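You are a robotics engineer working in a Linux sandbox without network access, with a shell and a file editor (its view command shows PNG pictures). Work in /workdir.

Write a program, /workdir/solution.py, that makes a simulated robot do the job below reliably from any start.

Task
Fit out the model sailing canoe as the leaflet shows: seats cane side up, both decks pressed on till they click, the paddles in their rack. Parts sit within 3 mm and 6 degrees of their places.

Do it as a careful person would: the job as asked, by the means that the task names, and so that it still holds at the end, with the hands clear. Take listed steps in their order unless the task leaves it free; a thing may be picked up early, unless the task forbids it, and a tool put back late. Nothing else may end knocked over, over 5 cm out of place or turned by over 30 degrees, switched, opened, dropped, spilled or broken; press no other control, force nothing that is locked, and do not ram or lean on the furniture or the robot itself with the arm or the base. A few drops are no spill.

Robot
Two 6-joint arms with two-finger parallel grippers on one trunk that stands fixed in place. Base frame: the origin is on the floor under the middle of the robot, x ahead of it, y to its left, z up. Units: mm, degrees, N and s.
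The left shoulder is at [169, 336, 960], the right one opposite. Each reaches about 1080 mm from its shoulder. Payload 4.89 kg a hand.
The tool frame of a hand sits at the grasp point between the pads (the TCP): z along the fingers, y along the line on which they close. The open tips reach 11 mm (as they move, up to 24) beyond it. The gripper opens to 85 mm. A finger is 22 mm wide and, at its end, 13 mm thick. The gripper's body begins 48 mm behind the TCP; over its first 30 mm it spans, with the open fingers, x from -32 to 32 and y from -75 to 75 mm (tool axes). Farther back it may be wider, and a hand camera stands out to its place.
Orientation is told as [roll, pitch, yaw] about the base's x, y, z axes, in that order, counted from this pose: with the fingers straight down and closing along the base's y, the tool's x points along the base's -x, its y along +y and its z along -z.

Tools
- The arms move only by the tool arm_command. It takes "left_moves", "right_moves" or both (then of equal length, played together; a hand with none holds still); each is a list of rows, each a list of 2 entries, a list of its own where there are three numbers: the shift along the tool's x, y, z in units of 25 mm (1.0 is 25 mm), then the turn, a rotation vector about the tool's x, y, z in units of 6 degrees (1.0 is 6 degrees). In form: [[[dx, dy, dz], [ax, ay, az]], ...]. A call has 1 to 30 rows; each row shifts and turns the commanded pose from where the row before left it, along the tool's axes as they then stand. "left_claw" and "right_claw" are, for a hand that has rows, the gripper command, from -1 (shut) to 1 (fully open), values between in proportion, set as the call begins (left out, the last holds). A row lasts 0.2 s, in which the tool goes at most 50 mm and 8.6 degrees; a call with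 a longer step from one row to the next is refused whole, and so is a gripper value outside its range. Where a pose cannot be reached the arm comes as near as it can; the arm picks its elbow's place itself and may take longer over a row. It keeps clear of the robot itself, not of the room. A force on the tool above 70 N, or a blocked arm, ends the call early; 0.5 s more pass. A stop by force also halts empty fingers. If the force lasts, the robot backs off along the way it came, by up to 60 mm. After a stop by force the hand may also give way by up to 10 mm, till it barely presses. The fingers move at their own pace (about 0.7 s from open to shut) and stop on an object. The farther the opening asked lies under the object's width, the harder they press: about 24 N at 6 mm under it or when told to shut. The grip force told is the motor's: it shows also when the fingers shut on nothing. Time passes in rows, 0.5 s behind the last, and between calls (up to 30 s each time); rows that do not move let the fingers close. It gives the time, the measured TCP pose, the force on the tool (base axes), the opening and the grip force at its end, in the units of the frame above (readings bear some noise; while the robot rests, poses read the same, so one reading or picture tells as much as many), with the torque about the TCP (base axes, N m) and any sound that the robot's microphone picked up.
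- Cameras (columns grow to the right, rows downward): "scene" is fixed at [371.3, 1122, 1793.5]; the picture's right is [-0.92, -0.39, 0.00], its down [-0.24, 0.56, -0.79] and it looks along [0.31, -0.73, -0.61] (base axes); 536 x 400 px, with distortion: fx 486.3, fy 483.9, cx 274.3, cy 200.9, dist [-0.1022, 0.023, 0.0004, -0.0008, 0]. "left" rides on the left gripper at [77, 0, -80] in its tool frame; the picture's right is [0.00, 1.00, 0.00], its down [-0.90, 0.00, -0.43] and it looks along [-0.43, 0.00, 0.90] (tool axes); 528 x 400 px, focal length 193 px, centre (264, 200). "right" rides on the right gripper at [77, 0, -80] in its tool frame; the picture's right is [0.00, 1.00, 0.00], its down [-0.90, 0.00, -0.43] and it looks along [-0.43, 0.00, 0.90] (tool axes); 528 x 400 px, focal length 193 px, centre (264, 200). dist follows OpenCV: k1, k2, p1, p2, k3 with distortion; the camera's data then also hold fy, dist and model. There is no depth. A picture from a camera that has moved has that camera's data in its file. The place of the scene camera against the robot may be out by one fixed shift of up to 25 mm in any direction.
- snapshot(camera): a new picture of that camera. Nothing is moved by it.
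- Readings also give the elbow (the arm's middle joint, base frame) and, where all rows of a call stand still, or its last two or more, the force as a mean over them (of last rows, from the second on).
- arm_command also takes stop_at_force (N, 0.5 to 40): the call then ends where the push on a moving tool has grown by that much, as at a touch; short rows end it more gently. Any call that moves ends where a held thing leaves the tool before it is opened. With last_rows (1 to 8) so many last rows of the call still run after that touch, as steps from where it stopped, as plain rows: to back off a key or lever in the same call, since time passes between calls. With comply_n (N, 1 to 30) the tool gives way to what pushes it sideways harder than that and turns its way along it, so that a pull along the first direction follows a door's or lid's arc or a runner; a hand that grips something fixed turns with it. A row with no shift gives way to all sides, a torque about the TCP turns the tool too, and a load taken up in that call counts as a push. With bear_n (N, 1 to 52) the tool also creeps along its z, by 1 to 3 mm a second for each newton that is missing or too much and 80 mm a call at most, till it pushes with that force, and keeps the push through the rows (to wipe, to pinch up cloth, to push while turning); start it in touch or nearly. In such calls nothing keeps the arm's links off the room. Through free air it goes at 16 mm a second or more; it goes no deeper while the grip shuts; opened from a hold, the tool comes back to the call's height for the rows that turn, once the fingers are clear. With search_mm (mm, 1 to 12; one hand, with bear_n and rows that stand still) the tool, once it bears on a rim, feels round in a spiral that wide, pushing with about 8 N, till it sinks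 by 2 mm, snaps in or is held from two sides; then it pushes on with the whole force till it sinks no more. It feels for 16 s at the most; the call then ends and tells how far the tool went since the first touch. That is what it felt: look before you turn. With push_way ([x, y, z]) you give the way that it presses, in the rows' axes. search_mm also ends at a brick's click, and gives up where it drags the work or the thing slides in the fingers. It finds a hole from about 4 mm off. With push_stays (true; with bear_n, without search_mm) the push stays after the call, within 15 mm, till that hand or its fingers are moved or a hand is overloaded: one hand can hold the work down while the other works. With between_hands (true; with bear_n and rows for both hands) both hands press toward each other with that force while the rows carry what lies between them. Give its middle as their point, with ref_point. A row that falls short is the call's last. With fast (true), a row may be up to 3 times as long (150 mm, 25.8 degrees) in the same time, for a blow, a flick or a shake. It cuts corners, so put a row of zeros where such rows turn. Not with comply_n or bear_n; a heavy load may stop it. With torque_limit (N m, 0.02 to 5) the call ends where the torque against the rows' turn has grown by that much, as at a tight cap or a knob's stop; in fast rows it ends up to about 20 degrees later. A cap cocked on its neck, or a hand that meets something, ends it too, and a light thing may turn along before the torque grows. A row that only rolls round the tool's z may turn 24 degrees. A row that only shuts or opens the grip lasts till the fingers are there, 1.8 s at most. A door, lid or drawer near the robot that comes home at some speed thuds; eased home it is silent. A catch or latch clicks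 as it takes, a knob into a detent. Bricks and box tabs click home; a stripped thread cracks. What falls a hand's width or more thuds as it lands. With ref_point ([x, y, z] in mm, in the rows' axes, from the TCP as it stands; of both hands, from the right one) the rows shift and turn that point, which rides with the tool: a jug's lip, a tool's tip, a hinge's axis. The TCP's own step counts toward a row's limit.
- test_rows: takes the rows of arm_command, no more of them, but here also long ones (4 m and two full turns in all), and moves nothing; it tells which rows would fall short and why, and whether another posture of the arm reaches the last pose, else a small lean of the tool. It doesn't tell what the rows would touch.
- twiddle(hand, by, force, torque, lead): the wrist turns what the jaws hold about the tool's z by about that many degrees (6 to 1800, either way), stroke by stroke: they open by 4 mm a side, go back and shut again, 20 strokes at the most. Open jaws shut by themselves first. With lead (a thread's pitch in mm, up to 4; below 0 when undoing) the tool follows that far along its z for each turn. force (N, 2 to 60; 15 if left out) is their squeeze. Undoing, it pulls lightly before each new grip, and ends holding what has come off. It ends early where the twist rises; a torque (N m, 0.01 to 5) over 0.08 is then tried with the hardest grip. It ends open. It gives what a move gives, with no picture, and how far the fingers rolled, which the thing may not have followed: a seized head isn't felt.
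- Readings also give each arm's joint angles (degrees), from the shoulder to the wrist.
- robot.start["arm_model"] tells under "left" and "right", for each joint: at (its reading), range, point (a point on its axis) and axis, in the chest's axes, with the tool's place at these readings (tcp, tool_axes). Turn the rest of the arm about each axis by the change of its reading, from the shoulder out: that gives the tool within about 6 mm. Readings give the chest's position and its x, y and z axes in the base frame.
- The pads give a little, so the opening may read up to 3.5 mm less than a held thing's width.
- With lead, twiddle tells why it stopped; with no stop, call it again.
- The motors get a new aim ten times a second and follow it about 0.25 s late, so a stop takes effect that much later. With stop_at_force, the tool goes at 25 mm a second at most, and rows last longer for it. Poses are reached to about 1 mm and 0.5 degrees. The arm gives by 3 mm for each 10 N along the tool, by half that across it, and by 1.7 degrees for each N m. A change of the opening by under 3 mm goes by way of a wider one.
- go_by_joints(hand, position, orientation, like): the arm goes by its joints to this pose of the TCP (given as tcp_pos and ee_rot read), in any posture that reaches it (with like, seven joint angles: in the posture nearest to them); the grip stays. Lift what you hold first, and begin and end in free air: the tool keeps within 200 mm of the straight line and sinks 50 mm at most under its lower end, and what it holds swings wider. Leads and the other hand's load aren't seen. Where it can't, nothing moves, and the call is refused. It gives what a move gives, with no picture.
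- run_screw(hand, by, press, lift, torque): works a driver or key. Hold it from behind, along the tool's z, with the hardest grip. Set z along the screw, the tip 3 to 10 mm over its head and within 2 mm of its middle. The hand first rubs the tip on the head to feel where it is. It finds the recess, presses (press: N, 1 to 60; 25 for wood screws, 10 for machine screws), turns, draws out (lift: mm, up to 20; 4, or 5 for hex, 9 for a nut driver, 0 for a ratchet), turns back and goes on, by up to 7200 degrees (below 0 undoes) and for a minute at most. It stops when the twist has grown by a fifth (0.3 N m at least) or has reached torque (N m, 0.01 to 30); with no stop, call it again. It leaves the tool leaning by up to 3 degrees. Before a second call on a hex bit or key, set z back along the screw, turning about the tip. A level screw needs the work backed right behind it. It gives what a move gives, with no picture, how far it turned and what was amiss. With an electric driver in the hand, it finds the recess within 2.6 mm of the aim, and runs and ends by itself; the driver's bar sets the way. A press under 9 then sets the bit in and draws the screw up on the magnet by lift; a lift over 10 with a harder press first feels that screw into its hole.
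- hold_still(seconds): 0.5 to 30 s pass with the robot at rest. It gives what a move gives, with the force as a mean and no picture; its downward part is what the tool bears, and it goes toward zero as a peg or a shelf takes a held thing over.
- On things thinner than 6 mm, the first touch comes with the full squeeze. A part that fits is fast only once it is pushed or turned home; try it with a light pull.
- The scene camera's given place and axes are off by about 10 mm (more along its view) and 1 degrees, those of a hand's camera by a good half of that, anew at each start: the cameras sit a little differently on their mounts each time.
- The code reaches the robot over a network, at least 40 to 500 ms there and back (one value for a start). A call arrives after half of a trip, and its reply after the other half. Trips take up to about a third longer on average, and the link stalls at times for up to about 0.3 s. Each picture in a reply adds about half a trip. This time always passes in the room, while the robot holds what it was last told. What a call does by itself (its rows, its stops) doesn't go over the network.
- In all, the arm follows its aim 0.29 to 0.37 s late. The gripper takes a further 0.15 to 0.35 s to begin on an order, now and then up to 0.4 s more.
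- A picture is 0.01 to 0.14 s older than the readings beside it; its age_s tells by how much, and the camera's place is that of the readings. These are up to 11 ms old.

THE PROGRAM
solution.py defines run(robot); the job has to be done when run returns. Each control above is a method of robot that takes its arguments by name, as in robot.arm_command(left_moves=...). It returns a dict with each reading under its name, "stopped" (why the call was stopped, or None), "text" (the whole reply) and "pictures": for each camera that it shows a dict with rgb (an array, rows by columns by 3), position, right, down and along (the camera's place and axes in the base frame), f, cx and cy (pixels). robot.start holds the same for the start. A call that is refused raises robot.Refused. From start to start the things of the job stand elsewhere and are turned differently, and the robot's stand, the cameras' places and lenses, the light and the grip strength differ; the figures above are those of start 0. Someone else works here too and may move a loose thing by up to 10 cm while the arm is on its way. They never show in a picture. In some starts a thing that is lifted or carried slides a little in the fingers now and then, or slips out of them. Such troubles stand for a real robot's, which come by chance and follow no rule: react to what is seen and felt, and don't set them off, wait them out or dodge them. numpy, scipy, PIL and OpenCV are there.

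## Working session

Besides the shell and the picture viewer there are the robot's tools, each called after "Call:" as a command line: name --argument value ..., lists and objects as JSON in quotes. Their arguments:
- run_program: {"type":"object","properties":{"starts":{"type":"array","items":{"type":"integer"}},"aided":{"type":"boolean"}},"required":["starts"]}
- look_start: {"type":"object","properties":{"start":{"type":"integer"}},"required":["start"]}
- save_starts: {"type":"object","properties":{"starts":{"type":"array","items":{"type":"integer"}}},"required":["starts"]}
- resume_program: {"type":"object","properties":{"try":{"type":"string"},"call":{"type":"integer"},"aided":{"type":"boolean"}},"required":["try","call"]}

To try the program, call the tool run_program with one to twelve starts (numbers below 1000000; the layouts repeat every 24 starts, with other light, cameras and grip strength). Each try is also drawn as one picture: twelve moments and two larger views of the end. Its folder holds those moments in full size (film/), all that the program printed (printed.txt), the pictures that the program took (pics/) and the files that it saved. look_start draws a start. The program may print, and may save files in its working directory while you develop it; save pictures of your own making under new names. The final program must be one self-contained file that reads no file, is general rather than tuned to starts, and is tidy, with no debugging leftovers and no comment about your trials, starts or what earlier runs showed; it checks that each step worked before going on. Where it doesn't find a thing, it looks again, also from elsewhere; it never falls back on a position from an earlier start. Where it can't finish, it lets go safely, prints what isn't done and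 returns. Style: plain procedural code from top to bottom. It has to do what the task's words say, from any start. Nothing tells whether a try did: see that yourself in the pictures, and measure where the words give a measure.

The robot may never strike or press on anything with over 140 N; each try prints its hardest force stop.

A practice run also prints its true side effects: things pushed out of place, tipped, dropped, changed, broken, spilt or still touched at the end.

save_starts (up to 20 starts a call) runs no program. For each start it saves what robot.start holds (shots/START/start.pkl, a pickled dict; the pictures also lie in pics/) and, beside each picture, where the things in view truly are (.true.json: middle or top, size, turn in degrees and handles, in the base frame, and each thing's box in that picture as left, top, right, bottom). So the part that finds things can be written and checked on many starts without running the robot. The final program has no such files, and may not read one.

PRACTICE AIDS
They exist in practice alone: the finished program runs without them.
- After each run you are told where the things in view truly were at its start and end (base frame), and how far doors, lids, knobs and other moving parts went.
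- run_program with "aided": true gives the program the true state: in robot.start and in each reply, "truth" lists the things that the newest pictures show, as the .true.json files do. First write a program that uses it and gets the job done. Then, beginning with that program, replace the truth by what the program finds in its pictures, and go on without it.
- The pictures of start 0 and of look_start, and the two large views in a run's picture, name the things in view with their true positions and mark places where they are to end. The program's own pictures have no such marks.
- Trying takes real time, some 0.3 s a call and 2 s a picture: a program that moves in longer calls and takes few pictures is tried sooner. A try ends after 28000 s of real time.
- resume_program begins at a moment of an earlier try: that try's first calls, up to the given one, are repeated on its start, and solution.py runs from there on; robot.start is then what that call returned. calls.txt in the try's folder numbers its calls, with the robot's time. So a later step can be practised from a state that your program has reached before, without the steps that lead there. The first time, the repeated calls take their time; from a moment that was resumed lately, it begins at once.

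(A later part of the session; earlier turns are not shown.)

```bash
cd /workdir; cat src/f_planning.py src/d_arms.py
```

```text
# ---------------------------------------------------------------- choosing grips

HOVER = 32.0
PITCHES = (0, -12, 12, -24, 24, -36, 36, -48, 48)
MOST_COST = 30.0
# How far a part may be tipped as it is let go: so that it falls flat with its top up, or any other way.
RIGHTING, ANYHOW = (0, 30, 50, 70), (180, 135, 100)


def box_handles(up, middle, size, closings):
    """Handles on a box whose thickness is along z, from each face that looks up, closing along one of the given axes."""
    found, axes = [], np.eye(3)
    for top, closing, side in itertools.product(range(3), closings, (1, -1)):
        if top != closing and abs(up[top]) > 0.55 and size[closing] < 80:
            frame = frame_of(middle, side * axes[closing], np.sign(up[top]) * axes[top]) @ shift(z=size[top] / 2 - size[2])
            reach = min(size[3 - top - closing] / 2 - 9, 52)
            places = np.linspace(-reach, reach, 9) if reach > 10 else (-5, 0, 5)
            found.append((frame, size[closing], places, (-1.5, 1.3, 2.6, 4.0), 2 * (size[closing] > 30) + (top != 2)))
    return found


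def stick_handles(up, along, width, cost):
    """Handles across something round that lies on its side, at a place along its z."""
    top = unit(up * (1, 1, 0))
    return [(frame_of((0, 0, along) - top * min(width / 2, 4), side * np.cross(top, (0, 0, 1)), top), width, (-3, 0, 3), (1.3,), cost)
            for side in (-1, 1) if abs(up[2]) < 0.85]


def handles(world, name, up):
    """Where a part can be taken when up, in its own axes, is upward: frames that close along y with the hand toward z,
    each with the part's width, the places along x and heights that the finger tips may have, and what it costs to use it."""
    if name in PLANKS:
        return box_handles(up, (0, 0, 0), np.ptp(world["shapes"][name]["corners"], axis=0), (0, 1, 2))
    if name in DECKS:
        return ([(shift(z=10) @ turn("z", angle), 15.7, (0,), (0,), 0.3 * (angle % 90 > 0)) for angle in range(0, 360, 15)]
                + stick_handles(up, 21, 15.7, 1) + (box_handles(up, (2, 0, 4), (56, 44.6, 7.7), (0, 2)) if up[2] < 0.7 else []))
    if name in PADDLES:
        lying = box_handles(up * (1, 1, 0), (0, 0, 125.5), (18, 8, 8), (0, 1)) + stick_handles(up, 100, 6, 3) + stick_handles(up, 78, 6, 4)
        return lying + [(shift(z=117) @ turn("z", angle), width, (0,), (0, 4), cost)
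                        for width, angles, cost in ((8, (0, 180), 0), (18, (90, 270), 2)) for angle in angles]
    width, top, others = (8, 171, (179, 45, 15)) if name == "mast" else (6, 62.5, (68, 27, 10))
    # A pole is best held with its cloth to the side, where the hand's camera sees it and it hides nothing.
    return ([handle for cost, along in enumerate(others, 1) for handle in stick_handles(up, along, width, cost)]
            + [(shift(z=top) @ turn("z", angle), width, (0,), (0,), abs(np.cos(np.radians(angle)))) for angle in range(0, 360, 15)])


def grips_of(world, name, start, rolls):
    """All grips on a part that lies at start: the tool's poses in the part's frame, and rows of width, opening and cost."""
    poses, rows = [], []
    for frame, width, places, heights, cost in handles(world, name, start[2, :3]):
        for pitch, roll, play in itertools.product(PITCHES, rolls, (12, 6)):
            opening, tip = min(width + play, 85), finger_tip(width)
            tool = turn("x", roll) @ turn("y", pitch) @ FINGERS_DOWN
            anchor = moved(tool, (11 * np.clip(-pitch / 45, -1, 1), 0, tip))
            bottom = moved(tool, box((-11, 11), (-opening / 2 - 7, opening / 2 + 7), (tip, tip)))[:, 2].min()
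            higher_tip = (opening / 2 + 7 + width / 2) * np.sin(np.radians(abs(roll)))
            for place, height in itertools.product(places, [height for height in heights if height + higher_tip < 6.5]):
                poses.append(frame @ shift(place - anchor[0], -anchor[1], height - bottom) @ tool)
                rows.append((width, opening, cost + (pitch / 36) ** 2 + abs(roll) / 4 + abs(place) / 25
                             + max(height, 0) ** 2 / 8 + (play < 12) - 0.2 * (height < 0)))
    return np.array(poses), np.array(rows)


def crowding(pose, width, opening, scene):
    """What it costs that the hand comes near the obstacles, at a grip and on the way down to it."""
    room = 8.0
    for where, gap in ((pose, opening), (pose, width), (rising(pose, HOVER / 2), opening), (rising(pose, HOVER), opening)):
        room = hand_room(where, gap, scene, room=room)
        if room < 0.9:
            return np.inf
    return 4 / room - 0.5


def rising(poses, rise):
    """Tool poses moved upward, but so that the pads stay in their planes."""
    closing = poses[..., :3, 1]
    way = (0, 0, 1) - closing * closing[..., 2:]
    result = poses.copy()
    result[..., :3, 3] += rise * way / np.maximum(way[..., 2:], 0.1)
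    return result


def choose_grip(world, name, start, goals, depth, rolls=(0,)):
    """The best way to take a part from start to one of the goals, where it sinks in by depth; None if there is none."""
    grips, rows = grips_of(world, name, start, rolls)
    coarse, points = obstacles(world, [name]), obstacles(world, [name], "cloud")[0].T
    itself = obstacles_of(moved(start, world["shapes"][name]["cloud"]))
    picks, gaps, options = start @ grips, np.unique(rows[:, :2], axis=0), []

    @functools.lru_cache(maxsize=None)
    def scene_at(x, y):
        return obstacles_of(points[np.hypot(points[:, 0] - x, points[:, 1] - y) < 100 + 1.5 * (points[:, 2] - world["table"])])

    @functools.lru_cache(maxsize=None)
    def cost_at_start(index):
        width, opening, _ = rows[index]
        if hand_room(picks[index], opening, itself, room=1.0) < 0.9:
            return np.inf
        return crowding(picks[index], width, opening, scene_at(*start[:2, 3]))

    def further_cost(choice):
        hand, index, goal = choice
        width, opening, _ = rows[index]
        if cost_at_start(index) == np.inf:
            return np.inf
        poses = np.array([picks[index], goal @ grips[index]])
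        if arm_room(world, hand, np.vstack([poses, rising(poses, HOVER)]), coarse).min() < 8:
            return np.inf
        return cost_at_start(index) + crowding(poses[1], width, min(width + 8, opening), scene_at(*goal[:2, 3]))

    def over_table(poses, indices):
        heights = np.zeros(len(poses))
        for width, opening in gaps:
            same = (rows[indices, :2] == (width, opening)).all(1)
            heights[same] = np.minimum(lowest(poses[same], width), lowest(poses[same], opening))
        return heights - world["table"]

    tried = sum(3 * (np.linalg.norm(picks[:, :3, 3] - miss[:3, 3], axis=1) < 10) * (np.abs(picks[:, :3, 1] @ miss[:3, 1]) > 0.9)
                for miss in world["missed"])
    for hand in SIDES:
        taking = rows[:, 2] + tried + (strain(world, hand, picks) + strain(world, hand, rising(picks, HOVER))) / 2
        usable = np.flatnonzero(np.isfinite(taking) & (over_table(picks, slice(None)) > 0.7))
        for goal in goals if len(usable) else []:
            places = goal @ grips[usable]
            costs = (taking[usable] + (strain(world, hand, places) + strain(world, hand, shift(z=depth + 25) @ places)) / 2
                     + np.maximum(1 - over_table(places, usable), 0) / 3 + 5 * (1 - goal[2, 2]) * (name not in IN_BLOCK))
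            options += [(cost, (hand, index, goal)) for cost, index in zip(costs, usable) if cost < MOST_COST]
    choice, cost = cheapest(options, further_cost)
    return choice and {"hand": choice[0], "grip": grips[choice[1]], "width": rows[choice[1], 0],
                       "opening": rows[choice[1], 1], "goal": choice[2], "cost": cost}


def plan_fitting(world, name, start):
    """A way to take a part to its place. A pole that lies is first stood there with its cloth any way round."""
    goals = goals_of(world, name)
    if name in LEANS and start[2, 2] < 0.7:
        goals = [goals[0] @ turn("z", angle) for angle in range(0, 360, 30)]
    return choose_grip(world, name, start, goals, PLACES[name][1])


def free_spots(world, name):
    """Poses in which a part would lie on the table beside the hull with room all round, the handiest first."""
    shape, hull = world["shapes"][name], world["poses"]["hull"]
    stance = turn("x", np.copysign(90, world["poses"][name][2, 1]) * (name in IN_BLOCK)) @ shift(*-shape["middle"])
    x, y, yaw = np.array(list(itertools.product(range(0, 281, 20), range(-340, 341, 20), range(0, 360, 30)))).T
    spots = poses_of(np.c_[x, y, 0 * x, 0 * x, 0 * x, yaw]) @ FINGERS_DOWN
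    spots[:, :3, 3] += (*hull[:2, 3], world["table"] - moved(stance, shape["corners"])[:, 2].min())
    outlines = thinned(moved(stance, shape["cloud"])[:, :2], 14) @ spots[:, :2, :2].transpose(0, 2, 1) + spots[:, None, :2, 3]
    rooms = cKDTree(obstacles(world, [name])[0][:2].T).query(outlines, distance_upper_bound=50)[0].min(1).clip(1, 50)
    costs = np.where(rooms > 25, np.abs(x - 150) / 100 + np.abs(y) / 150 + 60 / rooms, np.inf)
    return [spot @ stance for spot in best_distinct(spots, -costs, 36, 70, 20)]


def tipped(world, name, spot, angles):
    """Poses over a spot in which a part is tipped by one of the angles and just touches the table."""
    shape, ways = world["shapes"][name], np.array([(1, 0, 0), (-1, 0, 0), (0, 1, 0), (0, -1, 0)])
    poses = [spot @ shift(*shape["middle"]) @ spin(way * angle) @ shift(*-shape["middle"])
             for angle in angles for way in ways[:4 if angle % 180 else 1]]
    return [shift(z=world["table"] - moved(pose, shape["corners"])[:, 2].min()) @ pose for pose in poses]


def plan_shifting(world, name):
    """A way to lay a part, if possible top up, on a free spot from which it can be fitted; None if there is none."""
    spots, start, askew = free_spots(world, name), world["poses"][name], (-4, 4, -8, 8)
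    ways = [((0,), (0,)), ((0,), askew)] if name in IN_BLOCK or start[2, 2] > 0.8 else [(RIGHTING, (0,))]
    if name in world["fallen"] or start[2, 2] < 0.8:
        ways += [(RIGHTING + ANYHOW, (0,)), (RIGHTING + ANYHOW, askew)]
    for angles, rolls in ways:
        left = spots
        while left:
            landings = [(spot, goal) for spot in left[:12] for goal in tipped(world, name, spot, angles)]
            plan = choose_grip(world, name, start, [goal for _, goal in landings], 0, rolls)
            chosen = plan and next(spot for spot, goal in landings if goal is plan["goal"])
            if plan and plan_fitting(world, name, chosen):
                return plan
            left = [spot for spot in left if spot is not chosen] if plan else left[12:]
    return None


def lying_on(world, name):
    """The loose part that lies on this one, or None."""
    corners = world["shapes"][name]["corners"]
    low, high = corners.min(0), corners.max(0)
    for other in PLANKS + DECKS:
        if {name, other} <= set(world["poses"]) and other not in (name, *world["fitted"]) and world["poses"][name][2, 2] > 0.7:
            points = moved(inverse(world["poses"][name]) @ world["poses"][other], world["shapes"][other]["cloud"])
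            if ((points > (low[0] + 2, low[1] + 2, high[2])) & (points < high + (-2, -2, 8))).all(1).any():
                return other
    return None


# ---------------------------------------------------------------- arms

SIDES = {"left": 1, "right": -1}
FINGERS_DOWN = np.diag([-1.0, 1.0, -1.0, 1.0])
STILL = [[0, 0, 0], [0, 0, 0]]
LONGEST_STRETCH = 811.0
LINK_RADIUS = 62.0
SAFE_ROOM = 20.0


def tool_of(world, hand):
    pose = shift(*world["reading"][hand + "_tcp_pos"])
    pose[:3, :3] = Rotation.from_euler("xyz", world["reading"][hand + "_ee_rot"], degrees=True).as_matrix()
    return pose @ FINGERS_DOWN


def gap_of(world, hand):
    return world["reading"][hand + "_finger_gap"]


def command(world, hand, rows, gap=None, **options):
    """One call of the arm. Returns why it was stopped, or None.

    Rows count from the pose that the arm was last told, which it meets only to a millimetre or so;
    that pose is kept, and drawn toward the readings a little with each call.
    """
    if gap is not None:
        options[hand + "_claw"] = float(np.clip(gap / 42.5 - 1, -1, 1))
    world["reading"] = world["robot"].arm_command(**{hand + "_moves": rows}, **options)
    pose, tool = world["commanded"][hand], tool_of(world, hand)
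    for way, angle in rows:
        pose = pose @ shift(*np.multiply(way, 25)) @ spin(np.multiply(angle, 6))
    lost = world["reading"]["stopped"] or "bear_n" in options or apart(tool, pose)[0] > 2.5
    world["commanded"][hand] = nudged(pose, difference(tool, pose) * (1 if lost else 0.25))
    if world["held"]:
        for sound in re.findall("snap|click|pop", "".join(re.findall("heard.*", world["reading"]["text"]))):
            world["held"]["clicked"] = sound != "pop"
    return world["reading"]["stopped"]


def follow(world, hand, poses, gap=None, **options):
    """Takes the tool through the poses, a row for each. Returns whether it got to the last."""
    for first in range(0, len(poses), 29):
        chain = [world["commanded"][hand], *poses[first:first + 29]]
        steps = [inverse(before) @ after for before, after in zip(chain, chain[1:])]
        rows = [[(step[:3, 3] / 25).tolist(), (rotation_vector(step) / 6).tolist()] for step in steps]
        stopped = command(world, hand, rows + [STILL], gap, **options)
        distance, angle = apart(tool_of(world, hand), chain[-1])
        if stopped or distance > 12 or angle > 2:
            return False
    return True


def glide(world, hand, pose, pace=5.0, gap=None, **options):
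    """Moves the tool straight to a pose nearby, by pace mm a row."""
    start = world["commanded"][hand]
    step = difference(pose, start)
    count = int(max(np.linalg.norm(step[:3]), 2 * np.linalg.norm(step[3:])) / pace) + 1
    return follow(world, hand, [nudged(start, step * (row + 1) / count) for row in range(count)], gap, **options)


def settle(world, hand, pose, point):
    """Approaches the pose anew till a point that rides with the tool is right over its place."""
    for attempt in range(10):
        miss = (moved(tool_of(world, hand), point) - moved(pose, point))[:2]
        off = np.abs(miss) > 0.25 + 0.02 * attempt
        if not off.any() or not follow(world, hand, [shift(*-1.5 * np.sign(miss) * off) @ pose, pose]):
            break


def bear_down(world, hand, force, floor):
    """Lets the tool sink till it bears with that force or has come down to the height floor."""
    for _ in range(8):
        before = tool_of(world, hand)
        stopped = command(world, hand, [STILL] * 10, bear_n=force, push_way=(-before[2, :3]).tolist())
        if stopped or not floor < tool_of(world, hand)[2, 3] < before[2, 3] - 0.5:
            break


def weight_on(world, hand):
    command(world, hand, [STILL] * 10)
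    return -world["reading"][hand + "_mean force"][2]


def posture(world, hand, poses):
    """For tool poses: the arm's stretch, its swivel at the shoulder, the wrist's roll, and points along its links."""
    base = world["chest"] + (60, 420 * SIDES[hand], 0)
    along = poses[:, :3, 2]
    wrist = poses[:, :3, 3] - 242 * along - base
    swivel = np.arctan2(wrist[:, 1], wrist[:, 0]) + SIDES[hand] * np.arcsin(134 / np.maximum(np.hypot(wrist[:, 0], wrist[:, 1]), 140))
    across = np.c_[-np.sin(swivel), np.cos(swivel), 0 * swivel]
    ahead = unit(np.cross(along, across))
    knuckle = wrist - 100 * ahead
    forearm = knuckle + 134 * SIDES[hand] * across
    stretch = np.linalg.norm(forearm, axis=1, keepdims=True)
    elbow = 0.52 * forearm + np.cross(unit(forearm), across) * np.sqrt(np.maximum(425 ** 2 - (0.52 * stretch) ** 2, 0))
    roll = np.arctan2(-(poses[:, :3, 1] * ahead).sum(1), (poses[:, :3, 1] * np.cross(ahead, along)).sum(1))
    links = [a + (b - a) * share for a, b, count in ((wrist + 45 * along, knuckle, 1), (wrist, knuckle, 2), (knuckle, forearm, 3), (forearm, elbow, 8))
             for share in np.arange(count) / count]
    return stretch[:, 0], np.degrees(swivel), np.degrees(roll), base + np.stack(links, 1)


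def strain(world, hand, poses):
    """How near the poses are to the limits of the arm: 0 where they are easy, infinite out of reach."""
    stretch, _, roll, _ = posture(world, hand, poses)
    lean = np.degrees(np.arccos(np.clip(-poses[:, 2, 2], -1, 1)))
    cost = (np.maximum(stretch - 760, 0) / 40) ** 2 + (np.maximum(np.abs(roll) - 110, 0) / 60) ** 2 + (lean / 60) ** 2
    return np.where((stretch < LONGEST_STRETCH) & (stretch > 230) & (np.abs(roll) < 170) & (lean < 68), cost, np.inf)


def obstacles_of(points):
    """The points, highest first, and a tree to search those that stand tall."""
    points = np.float32(points[np.argsort(-points[:, 2])])
    return np.ascontiguousarray(points.T), cKDTree(points[points[:, 2] > TABLE_HEIGHT + 30])


def obstacles(world, ignore=(), cloud="coarse cloud"):
    clouds = [moved(pose, world["shapes"][name][cloud]) for name, pose in world["poses"].items() if name not in ignore]
    return obstacles_of(np.vstack([np.zeros((0, 3)), *clouds]))


@functools.lru_cache(maxsize=None)
def hand_boxes(gap):
    """The boxes of a hand, with a margin round all but the fingers."""
    middles, halves = gripper_boxes(gap)
    return np.float32(middles), np.float32(halves + 2.0 * (middles[:, 2:] < -20) + 3.0 * (middles[:, 2:] < -70))


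def lowest(poses, gap, load=None):
    """The height of the lowest corner of the hand or its load, at each tool pose."""
    middles, halves = hand_boxes(gap)
    heights = (poses[:, 2, :3] @ middles.T - np.abs(poses[:, 2, :3]) @ halves.T).min(1)
    if load:
        heights = np.minimum(heights, (poses[:, 2, :3] @ moved(load[1], load[0]["corners"]).T).min(1))
    return poses[:, 2, 3] + heights


def arm_room(world, hand, poses, scene):
    """How far the links of the arm keep from the obstacles and the table, at each tool pose."""
    links = posture(world, hand, poses)[3]
    return np.minimum(scene[1].query(links, distance_upper_bound=LINK_RADIUS + 50)[0], links[..., 2] - world["table"]).min(1) - LINK_RADIUS


def within(points, low, high):
    """Which of the points, given as rows of x, y and z, lie in a box."""
    return ((points > np.float32(low)[:, None]) & (points < np.float32(high)[:, None])).all(0)


def hand_room(pose, gap, scene, load=None, room=35.0):
    """How far a hand and its load, a shape and its pose in the tool, keep from the obstacles; no more than room."""
    points = scene[0][:, scene[0][2] > lowest(pose[None], gap, load)[0] - room]
    points = np.float32(pose[:3, :3].T) @ (points - np.float32(pose[:3, 3:]))
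    if load:
        corners = moved(load[1], load[0]["corners"])
        near = points[:, within(points, corners.min(0) - room, corners.max(0) + room)].T
        room = min(room, -depth_in(load[0], moved(inverse(load[1]), near)).max(initial=-room))
    middles, halves = hand_boxes(gap)
    for group in (middles[:, 2] > -20, (middles[:, 2] <= -20) & (middles[:, 2] > -70), middles[:, 2] <= -70):
        near = points[:, within(points, (middles - halves)[group].min(0) - room, (middles + halves)[group].max(0) + room)]
        beyond = np.maximum(np.abs(near - middles[group, :, None]) - halves[group, :, None], 0)
        room = min(room, np.sqrt((beyond ** 2).sum(1).min(initial=room ** 2)))
    return room


def open_room(world, hand, poses, gap, scene, load=None):
    """The room that the arm's links have, and that the hand has above whatever may lie about on the table."""
    return np.minimum(arm_room(world, hand, poses, scene), np.maximum(lowest(poses, gap, load) - world["table"] - 25, 2))


def poses_of(states):
    """Tool poses for rows of x, y, z, lean about x and y, and yaw."""
    states = np.array(states, float).reshape(-1, 6)
    poses = np.tile(np.eye(4), (len(states), 1, 1))
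    poses[:, :3, 3] = states[:, :3]
    poses[:, :3, :3] = (Rotation.from_rotvec(states[:, 3:] * (1, 1, 0), degrees=True)
                        * Rotation.from_rotvec(states[:, 3:] * (0, 0, 1), degrees=True)).as_matrix()
    return poses @ FINGERS_DOWN


def state_of(world, hand, pose):
    """The row for a tool pose; its yaw counts as the wrist turns, so that paths between rows pass no stop."""
    lean = unit(np.array([pose[1, 2], -pose[0, 2], 0])) * np.degrees(np.arccos(np.clip(-pose[2, 2], -1, 1)))
    yaw = heading(spin(-lean) @ pose @ FINGERS_DOWN)
    _, swivel, roll, _ = posture(world, hand, pose[None])
    return np.r_[pose[:3, 3], lean[:2], yaw + 360 * np.round((swivel[0] + roll[0] - yaw) / 360)]


def detours(world, start, end):
    """Corner points of paths from start to end, the plain and low ones first."""
    yield [start, end]
    random = world["random"]
    for attempt in range(1000):
        wildness = min(attempt / 100, random.uniform(0.3, 2))
        top = max(start[2], end[2]) + random.uniform(-10, min(10 + (4 if world["held"] else 12) * attempt, 250))
        halves = []
        for one, other in ((start, end), (end, start)):
            corner = one + (other - one) * random.uniform(0, min(0.2 + wildness, 0.6)) * (attempt > 8)
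            corner[:2] += wildness * np.array([-abs(random.normal(0, 120)), random.normal(0, 60)])
            corner[2] = one[2] + (top - one[2]) * (1 if attempt % 3 == 0 else random.uniform(0.4, 1))
            corner[4] -= min(wildness, 1) * random.uniform(0, 25)
            upward = [one + np.eye(6)[2] * (corner[2] - one[2]) * random.uniform(0.2, 1)] if attempt > 30 and random.random() < 0.6 else []
            halves.append([one, *upward, corner])
        yield halves[0] + halves[1][::-1]


def route(world, hand, target, gap):
    """Poses, a row apart, that lead to the target within reach and clear of everything; None if none is found."""
    ends = np.array([tool_of(world, hand), target])
    load = load_of(world, hand)
    scene = obstacles(world, [world["held"]["name"]] if load else [])
    at_start, at_end = np.minimum(open_room(world, hand, ends, gap, scene, load), [hand_room(pose, gap, scene, load) for pose in ends])
    for attempt, corners in enumerate(detours(world, *(state_of(world, hand, pose) for pose in ends))):
        counts = [int(max(np.linalg.norm((b - a)[:3]) / 5, np.linalg.norm((b - a)[3:]) / 1.3)) + 1 for a, b in zip(corners, corners[1:])]
        poses = poses_of(np.vstack([np.linspace(a, b, count + 1)[1:] for a, b, count in zip(corners, corners[1:], counts)]))
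        steps = np.arange(len(poses))
        needed = np.clip(np.minimum(at_start + 0.6 * steps, at_end + 0.6 * steps[::-1]) - 2.5, 0.5, max(SAFE_ROOM - attempt / 15, 6))
        rooms = open_room(world, hand, poses, gap, scene, load)
        if (rooms < needed).any() or not np.isfinite(strain(world, hand, poses[2:])).all():
            continue
        for index in world["random"].permutation(steps[::2]):
            rooms[index] = hand_room(poses[index], gap, scene, load, min(rooms[index], 35))
            if rooms[index] < needed[index]:
                break
        else:
            return paced(poses, rooms, np.cumsum(counts) - 1)
    return None


def paced(poses, rooms, corners):
    """Thins out a path so that the arm goes the faster the more room it has, and slows down for the corners."""
    rows, index = [], -1
    for corner in corners:
        while index < corner:
            stride = int(np.clip(rooms[max(index, 0):index + 8].min() / 4, 1, 7))
            while apart(poses[min(index + stride, corner)], poses[max(index, 0)])[1] > (6.6 if index >= 0 else 4):
                stride -= 1
            index = min(index + min(stride, max(3, (corner - index + 1) // 2)), corner)
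            rows.append(poses[index])
    return rows


def load_of(world, hand):
    held = world["held"]
    return (world["shapes"][held["name"]], held["pose"]) if held and held["hand"] == hand else None


def parking(hand):
    return shift(400, 600 * SIDES[hand], 1080) @ FINGERS_DOWN


def go(world, hand, target, gap=None):
    """Takes a hand to the target through free air; where no path leads there, it first rises a little."""
    path = route(world, hand, target, gap or gap_of(world, hand))
    if path is None and tool_of(world, hand)[2, 3] < world["table"] + 260:
        glide(world, hand, shift(z=25) @ world["commanded"][hand], 3, stop_at_force=5)
        path = route(world, hand, target, gap or gap_of(world, hand))
    return path is not None and follow(world, hand, path, gap)


def travel(world, hand, target, gap=None):
    """Takes a hand to the target, with the other one out of the way. Returns whether it arrived."""
    other = "right" if hand == "left" else "left"
    parked = apart(tool_of(world, other), parking(other))[0] < 60 or go(world, other, parking(other))
    return parked and go(world, hand, target, gap)
```

```bash
cd /workdir; cat src/c_vision.py; cat dev/wrap.py; cat dev/x_search.py
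```

```text
# ---------------------------------------------------------------- pictures

# Paint, then mean and spread of lightness, red over green and green over blue: logarithms, against the table.
PALETTE = [
    ("table", (-0.1, 0.0, 0.0), (0.25, 0.018, 0.028)),
    ("tan", (0.12, 0.17, 0.42), (0.14, 0.035, 0.1)),
    ("tan", (-0.15, 0.14, 0.28), (0.26, 0.04, 0.08)),
    ("tan", (0.2, 0.08, 0.42), (0.14, 0.04, 0.1)),
    ("tan", (0.0, 0.18, 0.6), (0.15, 0.04, 0.12)),
    ("brown", (-1.35, 0.3, 0.12), (0.3, 0.14, 0.14)),
    ("brown", (-0.85, 0.41, 0.24), (0.22, 0.06, 0.06)),
    ("brown", (-0.6, 0.27, 0.09), (0.22, 0.06, 0.045)),
    ("brown", (-0.15, 0.13, 0.02), (0.22, 0.04, 0.025)),
    ("brass", (-0.3, 0.24, 0.85), (0.35, 0.08, 0.2)),
    ("brass", (-1.5, 0.53, 1.0), (0.3, 0.08, 0.3)),
    ("blue", (-0.38, -0.21, -0.25), (0.28, 0.045, 0.045)),
    ("ash", (-0.45, 0.3, 0.42), (0.28, 0.055, 0.13)),
    ("cedar", (-0.15, 0.37, 0.47), (0.17, 0.06, 0.13)),
    ("cedar", (-0.63, 0.52, 0.65), (0.27, 0.08, 0.15)),
    ("white", (0.3, 0.05, 0.05), (0.1, 0.02, 0.035)),
    ("white", (0.1, 0.07, 0.11), (0.18, 0.02, 0.035)),
    ("red", (-0.75, 0.9, 0.1), (0.22, 0.2, 0.1)),
    ("dark", (-1.9, 0.15, 0.05), (0.4, 0.2, 0.2)),
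]
# In the shade of the hull, things take on its colour.
SHADED = [
    ("tan", (-0.4, 0.27, 0.4), (0.25, 0.035, 0.06)),
    ("white", (-0.4, 0.27, 0.4), (0.25, 0.035, 0.06)),
    ("brown", (-1.05, 0.55, 0.38), (0.16, 0.05, 0.1)),
    ("brown", (-1.3, 0.6, 0.6), (0.16, 0.05, 0.1)),
    ("cedar", (-0.85, 0.34, 0.33), (0.35, 0.06, 0.12)),
]


def colour_features(rgb):
    logs = np.log(cv2.GaussianBlur(rgb, (0, 0), 0.6) + 6)
    features = np.dstack([logs.mean(2), logs[..., 0] - logs[..., 1], logs[..., 1] - logs[..., 2]])
    top = features[:235].reshape(-1, 3)
    grey = top[(np.abs(top - (4.9, -0.05, 0.05)) < (0.5, 0.12, 0.12)).all(1)]
    return features - np.float32(np.median(grey, 0) if len(grey) > 2000 else (4.95, -0.05, 0.05))


def paint_maps(rgb, backdrop=None):
    """For each paint, how likely each pixel is to show it rather than the table or the backdrop's paint, from 0 to 255."""
    features = colour_features(rgb)
    maps = np.zeros((len(PAINTS), *rgb.shape[:2]), np.float32)
    for paint, mean, spread in PALETTE + SHADED * (backdrop is not None):
        maps[PAINTS.index(paint)] += np.exp(-(((features - np.float32(mean)) / np.float32(spread)) ** 2).sum(2) / 2)
    behind = maps[PAINTS.index("table")]
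    if backdrop is not None:
        behind = behind + np.max([one * cv2.dilate(np.uint8(backdrop == index), np.ones((5, 5))) for index, one in enumerate(maps)], 0)
    return np.uint8(255 * maps / (maps + behind + 0.03))


def camera_of(world, view):
    return view["told"] @ world["mount"][view["hand"]]


def project(world, view, points):
    """Pixels of the points, and the points in the camera's frame."""
    local = moved(inverse(camera_of(world, view)), points)
    depth = np.maximum(local[..., 2:], 1.0)
    return local[..., :2] / depth * view["f"] + view["centre"], local


def sample(image, pixels):
    flat = np.float32(pixels).reshape(-1, 2)
    padded = np.resize(flat, (len(flat) // 1000 + 1, 1000, 2)) if len(flat) else np.zeros((1, 1, 2), np.float32)
    values = cv2.remap(image, padded, None, cv2.INTER_LINEAR).reshape(-1, *image.shape[2:])
    return values[:len(flat)].reshape(*pixels.shape[:-1], *image.shape[2:])


def clear_of_hand(view, mount):
    """A mask of the pixels that the hand's own fingers leave free."""
    mask = np.ones(view["rgb"].shape[:2], np.float32)
    to_camera = inverse(view["told"] @ mount) @ view["tool"]
    for middle, half in zip(*gripper_boxes(view["gap"])):
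        if middle[2] > -90:
            local = moved(to_camera, middle + (half + 0.7) * box((-1, 1), (-1, 1), (-1, 1)))
            pixels = local[:, :2] / np.maximum(local[:, 2:], 5) * view["f"] + view["centre"]
            cv2.fillConvexPoly(mask, cv2.convexHull(pixels.round().astype(np.int32)), 0)
    mask[:3], mask[-3:], mask[:, :3], mask[:, -3:] = 0, 0, 0, 0
    return mask


def in_sight(world, view, points, ignore=()):
    """Which points the view shows, with none of the known things in front of them."""
    pixels, local = project(world, view, points)
    seen = (local[:, 2] > 20) & (sample(view["free"], pixels) > 0.99)
    eye = camera_of(world, view)[:3, 3]
    for name, pose in world["poses"].items():
        if name not in ignore and seen.any():
            seen[seen] = ~hidden_by(world["shapes"][name], pose, eye, points[seen])
    return seen


def visible_edges(world, view, name, pose):
    """The edge samples of a thing that a view shows, and which of them are on its outline."""
    shape, eye = world["shapes"][name], camera_of(world, view)[:3, 3]
    edges = shape["edges"]
    rays = unit(moved(inverse(pose), eye) - edges[:, :3])
    left, right = (rays * edges[:, 6:9]).sum(1), (rays * edges[:, 9:12]).sum(1)
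    outline = (left > 0) != (right > 0)
    facing = np.minimum(left, right)
    keep = outline | (edges[:, 13] == 0) & (facing > 0.25) | (edges[:, 13] == 2) & (facing > 0.3)
    points = moved(pose, edges[keep, :3])
    keep[keep] = in_sight(world, view, points, [name]) & ~hidden_by(shape, pose, eye, points)
    edges = edges.copy()
    edges[(right > 0) & (left <= 0), 3:6] *= -1
    outward = unit(np.cross(edges[:, 3:6], rays))
    corner = (edges[:, 6:9] + edges[:, 9:12]) / (1.001 + (edges[:, 6:9] * edges[:, 9:12]).sum(1, keepdims=True))
    edges[:, :3] += shape["bevel"] * (np.where(outline[:, None], outward, unit(corner)) - corner)
    return edges[keep], (outline | (edges[:, 13] == 2))[keep]


def match_edges(world, view, pose, edges, outline, reach):
    """Looks across each edge sample for the edge in the picture: offset in pixels, weight, pixels per mm."""
    points = moved(pose, edges[:, :3])
    pixels, local = project(world, view, points)
    along = unit(project(world, view, moved(pose, edges[:, :3] + 0.1 * edges[:, 3:6]))[0] - pixels)
    across = np.c_[-along[:, 1], along[:, 0]]
    steps = np.arange(-reach - 2, reach + 2.1, 0.5)
    spots = pixels[:, None] + steps[:, None] * across[:, None]
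    colours = sum(sample(view["rgb"], spots + side * along[:, None]) for side in (-0.8, 0, 0.8)) / 3
    slope = np.linalg.norm(colours[:, 5:-3] - colours[:, 3:-5], axis=2)
    before = np.linalg.norm(colours[:, 4:-4] - colours[:, 2:-6], axis=2)
    after = np.linalg.norm(colours[:, 6:-2] - colours[:, 4:-4], axis=2)
    paint = np.zeros(spots.shape[:2])
    for index in np.unique(edges[:, 12]).astype(int):
        paint[edges[:, 12] == index] = sample(view["paints"][index], spots[edges[:, 12] == index]) / 255
    inside, outside = paint[:, :-8], paint[:, 8:]
    belief = np.where(outline[:, None], (0.25 + 0.75 * inside) * (1 - 0.6 * outside), 0.1 + 0.3 * np.maximum(inside, outside))
    worth = (slope >= before) * (slope > after) * belief * slope / (slope + 12)
    best = (worth * np.exp(-(steps[4:-4] / reach) ** 2)).argmax(1)
    rows = np.arange(len(best))
    low, middle, high = before[rows, best], slope[rows, best], after[rows, best]
    offset = steps[4:-4][best] + 0.25 * (high - low) / np.maximum(2 * middle - low - high, 1e-6)
    lever = np.c_[across, -(across * local[:, :2]).sum(1) / local[:, 2]] * view["f"] / local[:, 2:]
    weight = worth[rows, best]
    return np.where(weight > 0, offset, 0), weight, lever @ camera_of(world, view)[:3, :3].T, points


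def fit_edges(world, name, pose, views, spread, frame=None, reaches=(6, 4, 3, 2, 2), calibrate=False):
    """Moves a model till its edges meet those in the views; spread says how far it may be off along and about the frame's axes.

    With calibrate, the cameras' mounts are fitted too. Returns the pose and the share of edges that were met.
    """
    guess, hands = pose, list(world["mount"]) if calibrate else []
    frame = shift(*pose[:3, 3]) if frame is None else frame
    in_frame = np.kron(np.eye(2), frame[:3, :3].T)
    in_frame[:3, 3:] = frame[:3, :3].T @ np.radians(np.cross(np.eye(3), frame[:3, 3] - pose[:3, 3])).T
    stiffness = in_frame.T @ np.diag(1 / np.square(spread)) @ in_frame
    mount_stiffness = 1 / np.square([6, 6, 8, 0.7, 0.7, 0.7])
    for reach in reaches:
        rows, offsets, weights, outlines = [], [], [], []
        for view in views:
            edges, outline = visible_edges(world, view, name, pose)
            offset, weight, lever, points = match_edges(world, view, pose, edges, outline, reach)
            row = np.zeros((len(points), 6 + 6 * len(hands)))
            row[:, :6] = np.c_[lever, np.radians(np.cross(points - pose[:3, 3], lever))]
            if calibrate:
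                camera, column = camera_of(world, view), 6 + 6 * hands.index(view["hand"])
                row[:, column:column + 6] = -np.c_[lever @ camera[:3, :3],
                                                   np.radians(np.cross(points - camera[:3, 3], lever)) @ camera[:3, :3]]
            rows.append(row), offsets.append(offset), weights.append(weight), outlines.append(outline)
        rows, offsets, weights = np.vstack(rows), np.concatenate(offsets), np.concatenate(weights)
        prior = np.zeros((rows.shape[1],) * 2)
        prior[:6, :6] = stiffness
        prior[6:, 6:] = np.diag(np.tile(mount_stiffness, len(hands)))
        drift = np.concatenate([difference(pose, guess), *(difference(world["mount"][hand], np.eye(4)) for hand in hands)])
        step = np.zeros(len(drift))
        for scale in (reach / 2, reach / 3, reach / 4, reach / 5):
            weighted = rows.T * weights / (1 + ((offsets - rows @ step) / scale) ** 2)
            step = np.linalg.solve(weighted @ rows + prior, weighted @ offsets - prior @ drift)
        pose = nudged(pose, step[:6])
        for index, hand in enumerate(hands, 1):
            world["mount"][hand] = world["mount"][hand] @ nudged(np.eye(4), step[6 * index:6 * index + 6])
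    met = (np.exp(-((offsets - rows @ step) / 0.8) ** 2) * np.minimum(weights / 0.15, 1))[np.concatenate(outlines)]
    return pose, met.sum() / (len(met) + 5)


def silhouettes(world, view, names):
    """The outline in the view and the paint of each solid of those things, the lowest first."""
    found = []
    for name in names:
        shape = world["shapes"][name]
        corners = moved(world["poses"][name], shape["corners"])
        pixels, local = project(world, view, corners)
        found += [(corners[solid, 2].mean(), cv2.convexHull(pixels[solid].round().astype(np.int32)), paint)
                  for solid, paint in zip(shape["solids"], shape["paints"]) if local[solid, 2].min() > 5]
    return [one[1:] for one in sorted(found, key=lambda one: one[0])]


def colour_evidence(world, name, view, behind):
    """Paint maps running from -128 to 127, and 0 where the hand or one of the known things may be in the way.

    A fallen part may lie anywhere, so for it a paint counts only where the things behind don't explain it.
    """
    mask, paints, others = np.int8(view["free"]), view["paints"], [other for other in world["poses"] if other != name]
    for outline, _ in silhouettes(world, view, [other for other in others if other not in behind]):
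        cv2.fillConvexPoly(mask, outline, 0)
        cv2.polylines(mask, [outline], True, 0, 2)
    if name in world["fallen"]:
        backdrop = np.zeros(mask.shape, np.uint8)
        for outline, paint in silhouettes(world, view, [other for other in others if other in behind]):
            cv2.fillConvexPoly(backdrop, outline, paint)
        paints = paint_maps(view["rgb"], backdrop)
    return mask * (paints - 128).view(np.int8), mask


def colour_scores(world, name, poses, views, evidence):
    """How well each pose covers the thing's paint and leaves none of it just outside: 1 at best, poor where it would be hidden."""
    if len(poses) > 500:
        return np.concatenate([colour_scores(world, name, half, views, evidence) for half in np.array_split(poses, 2)])
    faces, edges = world["shapes"][name]["few faces"], world["shapes"][name]["few edges"]
    points = np.vstack([faces[:, :3], halo_of(edges)])
    points, paints = np.float32(np.c_[points, np.ones(len(points))].T), np.r_[faces[:, 7], edges[:, 12]].astype(int)
    middles = poses[:, :3] @ np.r_[world["shapes"][name]["middle"], 1]
    total, seen, faces_seen = np.zeros((3, len(poses)))
    for view, (maps, mask) in zip(views, evidence):
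        pixels, local = project(world, view, middles)
        margin = world["shapes"][name]["radius"] * view["f"] / np.maximum(local[:, 2:], 1)
        shown = (np.abs(pixels - view["centre"]) < view["centre"] + margin).all(1) & (local[:, 2] > 20)
        relative = inverse(camera_of(world, view)) @ poses[shown]
        eyes = -np.einsum("nji,nj->ni", relative[:, :3, :3], relative[:, :3, 3])
        area = np.maximum(eyes @ faces[:, 3:6].T - (faces[:, :3] * faces[:, 3:6]).sum(1), 0)
        left, right = (eyes @ normal.T > (edges[:, :3] * normal).sum(1) for normal in (edges[:, 6:9], edges[:, 9:12]))
        halo = left != right
        weights = np.c_[area * (0.65 / (area.sum(1, keepdims=True) + 1e-6)), halo * (-0.35 / (halo.sum(1, keepdims=True) + 1e-6))]
        x, y, z = (np.float32(relative[:, axis]) @ points for axis in range(3))
        scale = np.float32(view["f"]) / np.maximum(z, 1)
        columns = np.clip(x * scale + np.float32(view["centre"][0] + 0.5), 0, mask.shape[1] - 1).astype(np.int32)
        rows = np.clip(y * scale + np.float32(view["centre"][1] + 0.5), 0, mask.shape[0] - 1).astype(np.int32)
        spots = rows * mask.shape[1] + columns
        total[shown] += (weights * maps.take(spots + paints * mask.size)).sum(1) / 127
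        weights = np.abs(weights) * mask.take(spots)
        seen[shown] += weights.sum(1)
        faces_seen[shown] += weights[:, :len(faces)].sum(1)
    enough = min(len(views), 3)
    return (total - np.maximum(0.25 * enough - faces_seen, 0)) / (0.8 * seen + 0.2 * enough)


def scattered(world, poses, spread, frame=None):
    """Each pose with a random step along and about the frame's axes; without one, about the pose's own origin."""
    steps = np.tile(np.eye(4), (len(poses), 1, 1))
    frames = steps.copy()
    frames[:, :3, 3] = poses[:, :3, 3]
    frames = frames if frame is None else frame
    steps[:, :3, 3] = world["random"].normal(size=(len(poses), 3)) * spread[:3]
    steps[:, :3, :3] = Rotation.from_rotvec(world["random"].normal(size=(len(poses), 3)) * spread[3:], degrees=True).as_matrix()
    return frames @ steps @ inverse(frames) @ poses


def best_distinct(poses, scores, count, distance, angle):
    chosen, scores = [], scores.copy()
    while len(chosen) < count and np.isfinite(scores).any():
        best = poses[scores.argmax()]
        chosen.append(best)
        aligned = (poses[:, :3, :3] * best[:3, :3]).sum((1, 2)) > 1 + 2 * np.cos(np.radians(angle))
        scores[aligned & (np.linalg.norm(poses[:, :3, 3] - best[:3, 3], axis=1) < distance)] = -np.inf
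    return np.array(chosen)


def main_paint(shape):
    """The paint that covers most of a shape, and points on its faces of that paint."""
    paint = np.bincount(shape["few faces"][:, 7].astype(int)).argmax()
    return paint, shape["few faces"][shape["few faces"][:, 7] == paint, :3]


def seeds_in_space(world, name, views, evidence, count=20000):
    """Poses of any kind, near where a part has fallen, that put some face of it on a spot that the views show in its paint."""
    random, shape = world["random"], world["shapes"][name]
    paint, faces = main_paint(shape)
    spots = np.r_[moved(world["fallen"][name], shape["middle"])[:2], world["table"]] + np.c_[
        random.normal(0, 50 + shape["radius"] / 2, (400000, 2)), np.abs(random.normal(0, 70, 400000))]
    votes = sum(sample(np.float32(maps[paint]), project(world, view, spots)[0]) for view, (maps, _) in zip(views, evidence))
    spots = thinned(spots[np.argsort(-votes)[:300]], 5.0)
    poses = np.tile(np.eye(4), (count, 1, 1))
    poses[:, :3, :3] = Rotation.from_quat(random.normal(size=(count, 4))).as_matrix()
    poses[:, :3, 3] = random.choice(spots, count) - np.einsum("nij,nj->ni", poses[:, :3, :3], random.choice(faces, count))
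    return poses[poses[:, 2, 3] + (poses[:, 2, :3] @ shape["corners"].T).min(1) > world["table"] - 8]


def seeds_on_paint(world, name, stances, views, evidence, count=4000):
    """Random poses, each in one of the stances over the table, that put some face of the thing on a patch of its paint."""
    random, shape = world["random"], world["shapes"][name]
    paint, faces = main_paint(shape)
    rays, eyes, chances = [], [], []
    for view, (maps, _) in zip(views, evidence):
        camera = camera_of(world, view)
        mask = cv2.morphologyEx(np.uint8(maps[paint] > 38), cv2.MORPH_OPEN, np.ones((2, 2)))
        _, patches, statistics, _ = cv2.connectedComponentsWithStats(mask)
        pixels = np.argwhere(mask)[:, ::-1]
        rays.append(np.c_[(pixels - view["centre"]) / view["f"], np.ones(len(pixels))] @ camera[:3, :3].T)
        eyes.append(np.tile(camera[:3, 3], (len(pixels), 1)))
        chances.append(1 / np.maximum(statistics[patches[mask > 0], cv2.CC_STAT_AREA], 0.15 * shape["radius"] ** 2))
    rays, eyes, chances = np.vstack(rays), np.vstack(eyes), np.concatenate(chances)
    rays /= np.minimum(rays[:, 2:], -0.05)
    on_table = (eyes + rays * (world["table"] - eyes[:, 2:]))[:, :2]
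    chances *= ((on_table > WORK_AREA[0]) & (on_table < WORK_AREA[1] + (2 * shape["radius"], 0))).all(1)
    if not chances.any():
        return np.zeros((0, 4, 4))
    chosen = random.choice(len(rays), count, p=chances / chances.sum())
    poses = np.tile(shift(z=world["table"]), (count, 1, 1))
    poses[:, :3, :3] = Rotation.from_euler("z", random.uniform(0, 2 * np.pi, (count, 1))).as_matrix()
    poses = poses @ random.choice(stances, count)
    spots = np.einsum("nij,nj->ni", poses[:, :3, :3], random.choice(faces, count)) + poses[:, :3, 3]
    poses[:, :2, 3] += (eyes[chosen] + rays[chosen] * (spots[:, 2:] - eyes[chosen, 2:]) - spots)[:, :2]
    return poses[((poses[:, :2, 3] > WORK_AREA[0]) & (poses[:, :2, 3] < WORK_AREA[1])).all(1)]


def refined(world, name, pose, views, evidence, spread, frame=None):
    """A find: the pose fitted by its edges, the share of edges met, and its colour score."""
    reaches = (10, 7, 4, 3, 2) if world["shapes"][name]["radius"] > 140 else (4, 3, 2, 2)
    pose, met = fit_edges(world, name, pose, views, spread, frame, reaches)
    return pose, met, colour_scores(world, name, pose[None], views, evidence)[0]


def merit(found):
    return found[1] + found[2]


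def search(world, name, seeds, views, evidence, spread, frame=None, keep=(16, 4)):
    """Improves the most promising seeds by colour, then by edges, and returns the best find."""
    if not len(seeds):
        return np.eye(4), 0.0, 0.0
    poses, scores = seeds, colour_scores(world, name, seeds, views, evidence)
    for count, scales in zip(keep, ((1, 1, 1, 0.7, 0.7, 0.5), (0.7, 0.5, 0.5, 0.35, 0.35, 0.25, 0.25, 0.15))):
        poses = best_distinct(poses, scores, count, world["shapes"][name]["radius"] / 4, 20)
        for scale in scales:
            tries = scattered(world, np.repeat(poses, 30, 0), scale * np.array(spread), frame)
            tries[::30] = poses
            scores = colour_scores(world, name, tries, views, evidence).reshape(-1, 30)
            poses, scores = tries[np.arange(len(poses)) * 30 + scores.argmax(1)], scores.max(1)
    return max((refined(world, name, pose, views, evidence, spread, frame) for pose in poses[scores >= scores.max() - 0.2]), key=merit)


# ================= development only
import pickle as _pk, time as _time
np.set_printoptions(precision=1, suppress=True, linewidth=200)
_D = {"n": 0, "t0": _time.time(), "w": None, "truth": None, "seat": np.eye(4)}
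_F = open("log.txt", "w")
def _log(*a):
    w = _D["w"]
    print("[%4.0f %4.0f p%d]" % (w["reading"]["time"] if w else 0, _time.time() - _D["t0"], _D["n"]), *a, file=_F, flush=True)
def _wrap(name, after):
    f = globals()[name]
    def g(world, *a, **k):
        _D["w"] = world
        before = {"poses": dict(world["poses"]), "held": world["held"] and dict(world["held"])}
        r = f(world, *a, **k)
        after(world, r, before, *a, **k)
        return r
    globals()[name] = g
def _look(w, v, b, hand):
    v["id"] = _D["n"]
    _pk.dump({"view": {k: (np.uint8(x) if k == "rgb" else x) for k, x in v.items() if k not in ("paints", "free")},
              "world": {k: x for k, x in w.items() if k not in ("robot", "shapes", "reading", "random")}}, open("v%03d.pkl" % _D["n"], "wb"))
    _D["n"] += 1
_wrap("look", _look)
def _cmd(w, r, b, hand, rows, gap=None, **k):
    R = w["reading"]
    extra = [l[:110] for l in R["text"].split("\n") if l and not l.startswith(("left_", "right_", "chest", "time", "left joints", "right joints"))]
    if extra: _log("   !", hand, [x for x in k if x != "push_way"], extra, "gap", R[hand + "_finger_gap"], R[hand + "_tcp_pos"])
_wrap("command", _cmd)
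_wrap("find_near", lambda w, r, b, n, p, v: _log("near", n, r[0][:3, 3], "hd %.0f tilt %.0f" % (heading(r[0]), np.degrees(np.arccos(min(1, r[0][2, 2])))), "moved %.1f/%.1f" % apart(r[0], p), "met %.2f col %.2f" % r[1:], [x.get("id") for x in v][:4]))
_wrap("find_hull", lambda w, r, b, v: _log("hull", r, r and (w["poses"]["hull"][:3, 3], round(heading(w["poses"]["hull"]), 2)), [difference(m, np.eye(4)) for m in w["mount"].values()]))
_wrap("survey", lambda w, r, b: _log("survey: missing", [n for n in w["shapes"] if n not in w["poses"]]))
_wrap("route", lambda w, r, b, h, t, g: r is None and _log("** no route", h, t[:3, 3], tool_of(w, h)[:3, 3]))
_wrap("travel", lambda w, r, b, h, t, g=None: r or _log("** travel failed", h, t[:3, 3], tool_of(w, h)[:3, 3]))
_wrap("find_seated", lambda w, r, b, n, v: _log("seated", n, difference(r[0], nearest_goal(w, n)), "met %.2f col %.2f" % r[1:], [x.get("id") for x in v]))
def _plan(w, r, b, n, *a):
    _log("plan", n, r and (r["hand"], "cost %.1f w %.0f open %.0f" % (r["cost"], r["width"], r["opening"]), state_of(w, r["hand"], w["poses"][n] @ r["grip"]), "to", state_of(w, r["hand"], r["goal"] @ r["grip"]), "tip %.0f" % np.degrees(np.arccos(min(1, r["goal"][2, 2])))))
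_wrap("plan_fitting", _plan); _wrap("plan_shifting", _plan)
_wrap("seems_moved", lambda w, r, b, n, v: r and _log("** seems moved", n))
_wrap("take", lambda w, r, b, n, p, v: _log("take" if r else "** take failed", n, "gap", gap_of(w, p["hand"])))
def _marks(w, r, b, v):
    before, pads = camera_of(w, v) @ w["held"]["marks"][2], pads_of(v)
    d = difference(r[0] @ inverse(before) @ pads, pads)
    _D["mark"] = "share %.2f/%d" % (r[1], len(w["held"]["marks"][0])) + (" SLID %s" % d if np.abs(d).max() > 0.3 else "")
_wrap("follow_marks", _marks)
def _grip(w, v, b, spread):
    n = w["held"]["name"]; p = w["poses"][n]
    if v is None: return _log("** grip lost", n, _D["mark"])
    met = fit_edges(w, n, p, [v], CARRIED / 5, reaches=(2,))[1]
    _log("   grip", _D["mark"], "change", difference(w["held"]["pose"], b["held"]["pose"]), "met %.2f" % met)
_wrap("measure_grip", _grip)
def _aim(w, r, b, n):
    if r is None: return _log("** aim None")
    _D["seat"] = r @ inverse(w["held"]["pose"]); _D["mark"] = ""
    _log("   aim", difference(r, w["poses"]["hull"] @ n))
_wrap("aim", _aim)
_wrap("bear_down", lambda w, r, b, h, f, n: _log("   bear", f, "off", difference(tool_of(w, h), _D["seat"]), "F", w["reading"].get(h + "_mean force") or w["reading"][h + "_ft_force"]))
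_wrap("press_home", lambda w, r, b, g: _log("   home" if r else "** not home", _D["mark"]))
_wrap("insert", lambda w, r, b, g: _log("insert" if r else "** insert failed"))
_wrap("set_down", lambda w, r, b, g: r and _log("set down", g[:3, 3]))
_wrap("still_held", lambda w, r, b: b["held"] and not r and _log("** DROPPED", b["held"]["name"], tool_of(w, b["held"]["hand"])[:3, 3]))
def _inp(w, r, b, n, p):
    if n in w["put in"] and not r: _log("** not in place", n, difference(p, nearest_goal(w, n)))
_wrap("in_place", _inp)
_wrap("fit_part", lambda w, r, b, n: _log("=====" if r else "** FAILED", n))
_wrap("weight_on", lambda w, r, b, h: _log("   weight %.2f" % r))
_wrap("find_fallen", lambda w, r, b, n, v: _log("** fallen", n, "found" if n in w["poses"] else "NOT FOUND", n in w["poses"] and (moved(w["poses"][n], w["shapes"][n]["middle"]), w["poses"][n][2, :3].round(2).tolist()), "truth", _D["truth"] and _D["truth"](n)))
_wrap("stand_upright", lambda w, r, b, n: r and _log("** stood upright", n))
_wrap("right_side_up", lambda w, r, b, n, p, v: r[2, 2] < 0.8 and _log("** side", n, r[2, :3].round(2).tolist(), [cane_shown(w, n, x, v) for x in (r, r @ turn("x", 180))]))


# ================= practice only: tries the arm's own spiral search from known offsets
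def run(robot):
    world = {"robot": robot, "reading": robot.start, "chest": np.array(robot.start["chest position"]), "table": TABLE_HEIGHT,
             "random": np.random.default_rng(0), "shapes": build_shapes(), "mount": {hand: np.eye(4) for hand in SIDES},
             "poses": {}, "held": None, "doubted": np.eye(4), "missed": [], "fallen": {}, "put in": set(), "fitted": []}
    world["commanded"] = {hand: tool_of(world, hand) for hand in SIDES}
    survey(world)
    for name in ("mast thwart", "stern deck", "pennant"):
        if name == "stern deck":
            fit_part(world, name); continue
        views = locate(world, name)
        plan = plan_fitting(world, name, world["poses"][name])
        if not (plan and take(world, name, plan, views)): continue
        held = world["held"]; hand, depth = held["hand"], PLACES[name][1]
        place = inverse(world["poses"]["hull"]) @ plan["goal"]
        for offset, force, wide in (((1.2, 0), 4, 2), ((-1.2, 0), 4, 2), ((0, 1.3), 8, 2), ((-1.2, -1.2), 4, 3), ((2.2, 0.7), 4, 3), ((-0.8, 0.5), 8, 3)):
            above = shift(z=depth + 22) @ world["poses"]["hull"] @ place @ inverse(held["pose"])
            if not still_held(world) or not travel(world, hand, above): break
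            goal = hover(world, place, offset)
            if goal is None: continue
            seat = (goal @ inverse(held["pose"]))[2, 3]
            bear_down(world, hand, 3, seat + 0.8)
            if tool_of(world, hand)[2, 3] > seat + 2:
                t = world["reading"]["time"]
                command(world, hand, [STILL] * 5, bear_n=force, search_mm=wide, push_way=(-tool_of(world, hand)[2, :3]).tolist())
                _log("** SEARCH", offset, force, wide, "t %.1f" % (world["reading"]["time"] - t), difference(tool_of(world, hand), _D["seat"]), world["reading"][hand + "_ft_force"], [l for l in world["reading"]["text"].split("\n") if not l.startswith(("left_", "right_", "chest", "time"))])
            if still_held(world):
                glide(world, hand, shift(z=max(above[2, 3] - tool_of(world, hand)[2, 3], 1)) @ world["commanded"][hand], 3, stop_at_force=10)
        if still_held(world) and insert(world, plan["goal"]):
            locate(world, name); world["fitted"].append(name)
    withdraw(world)
```

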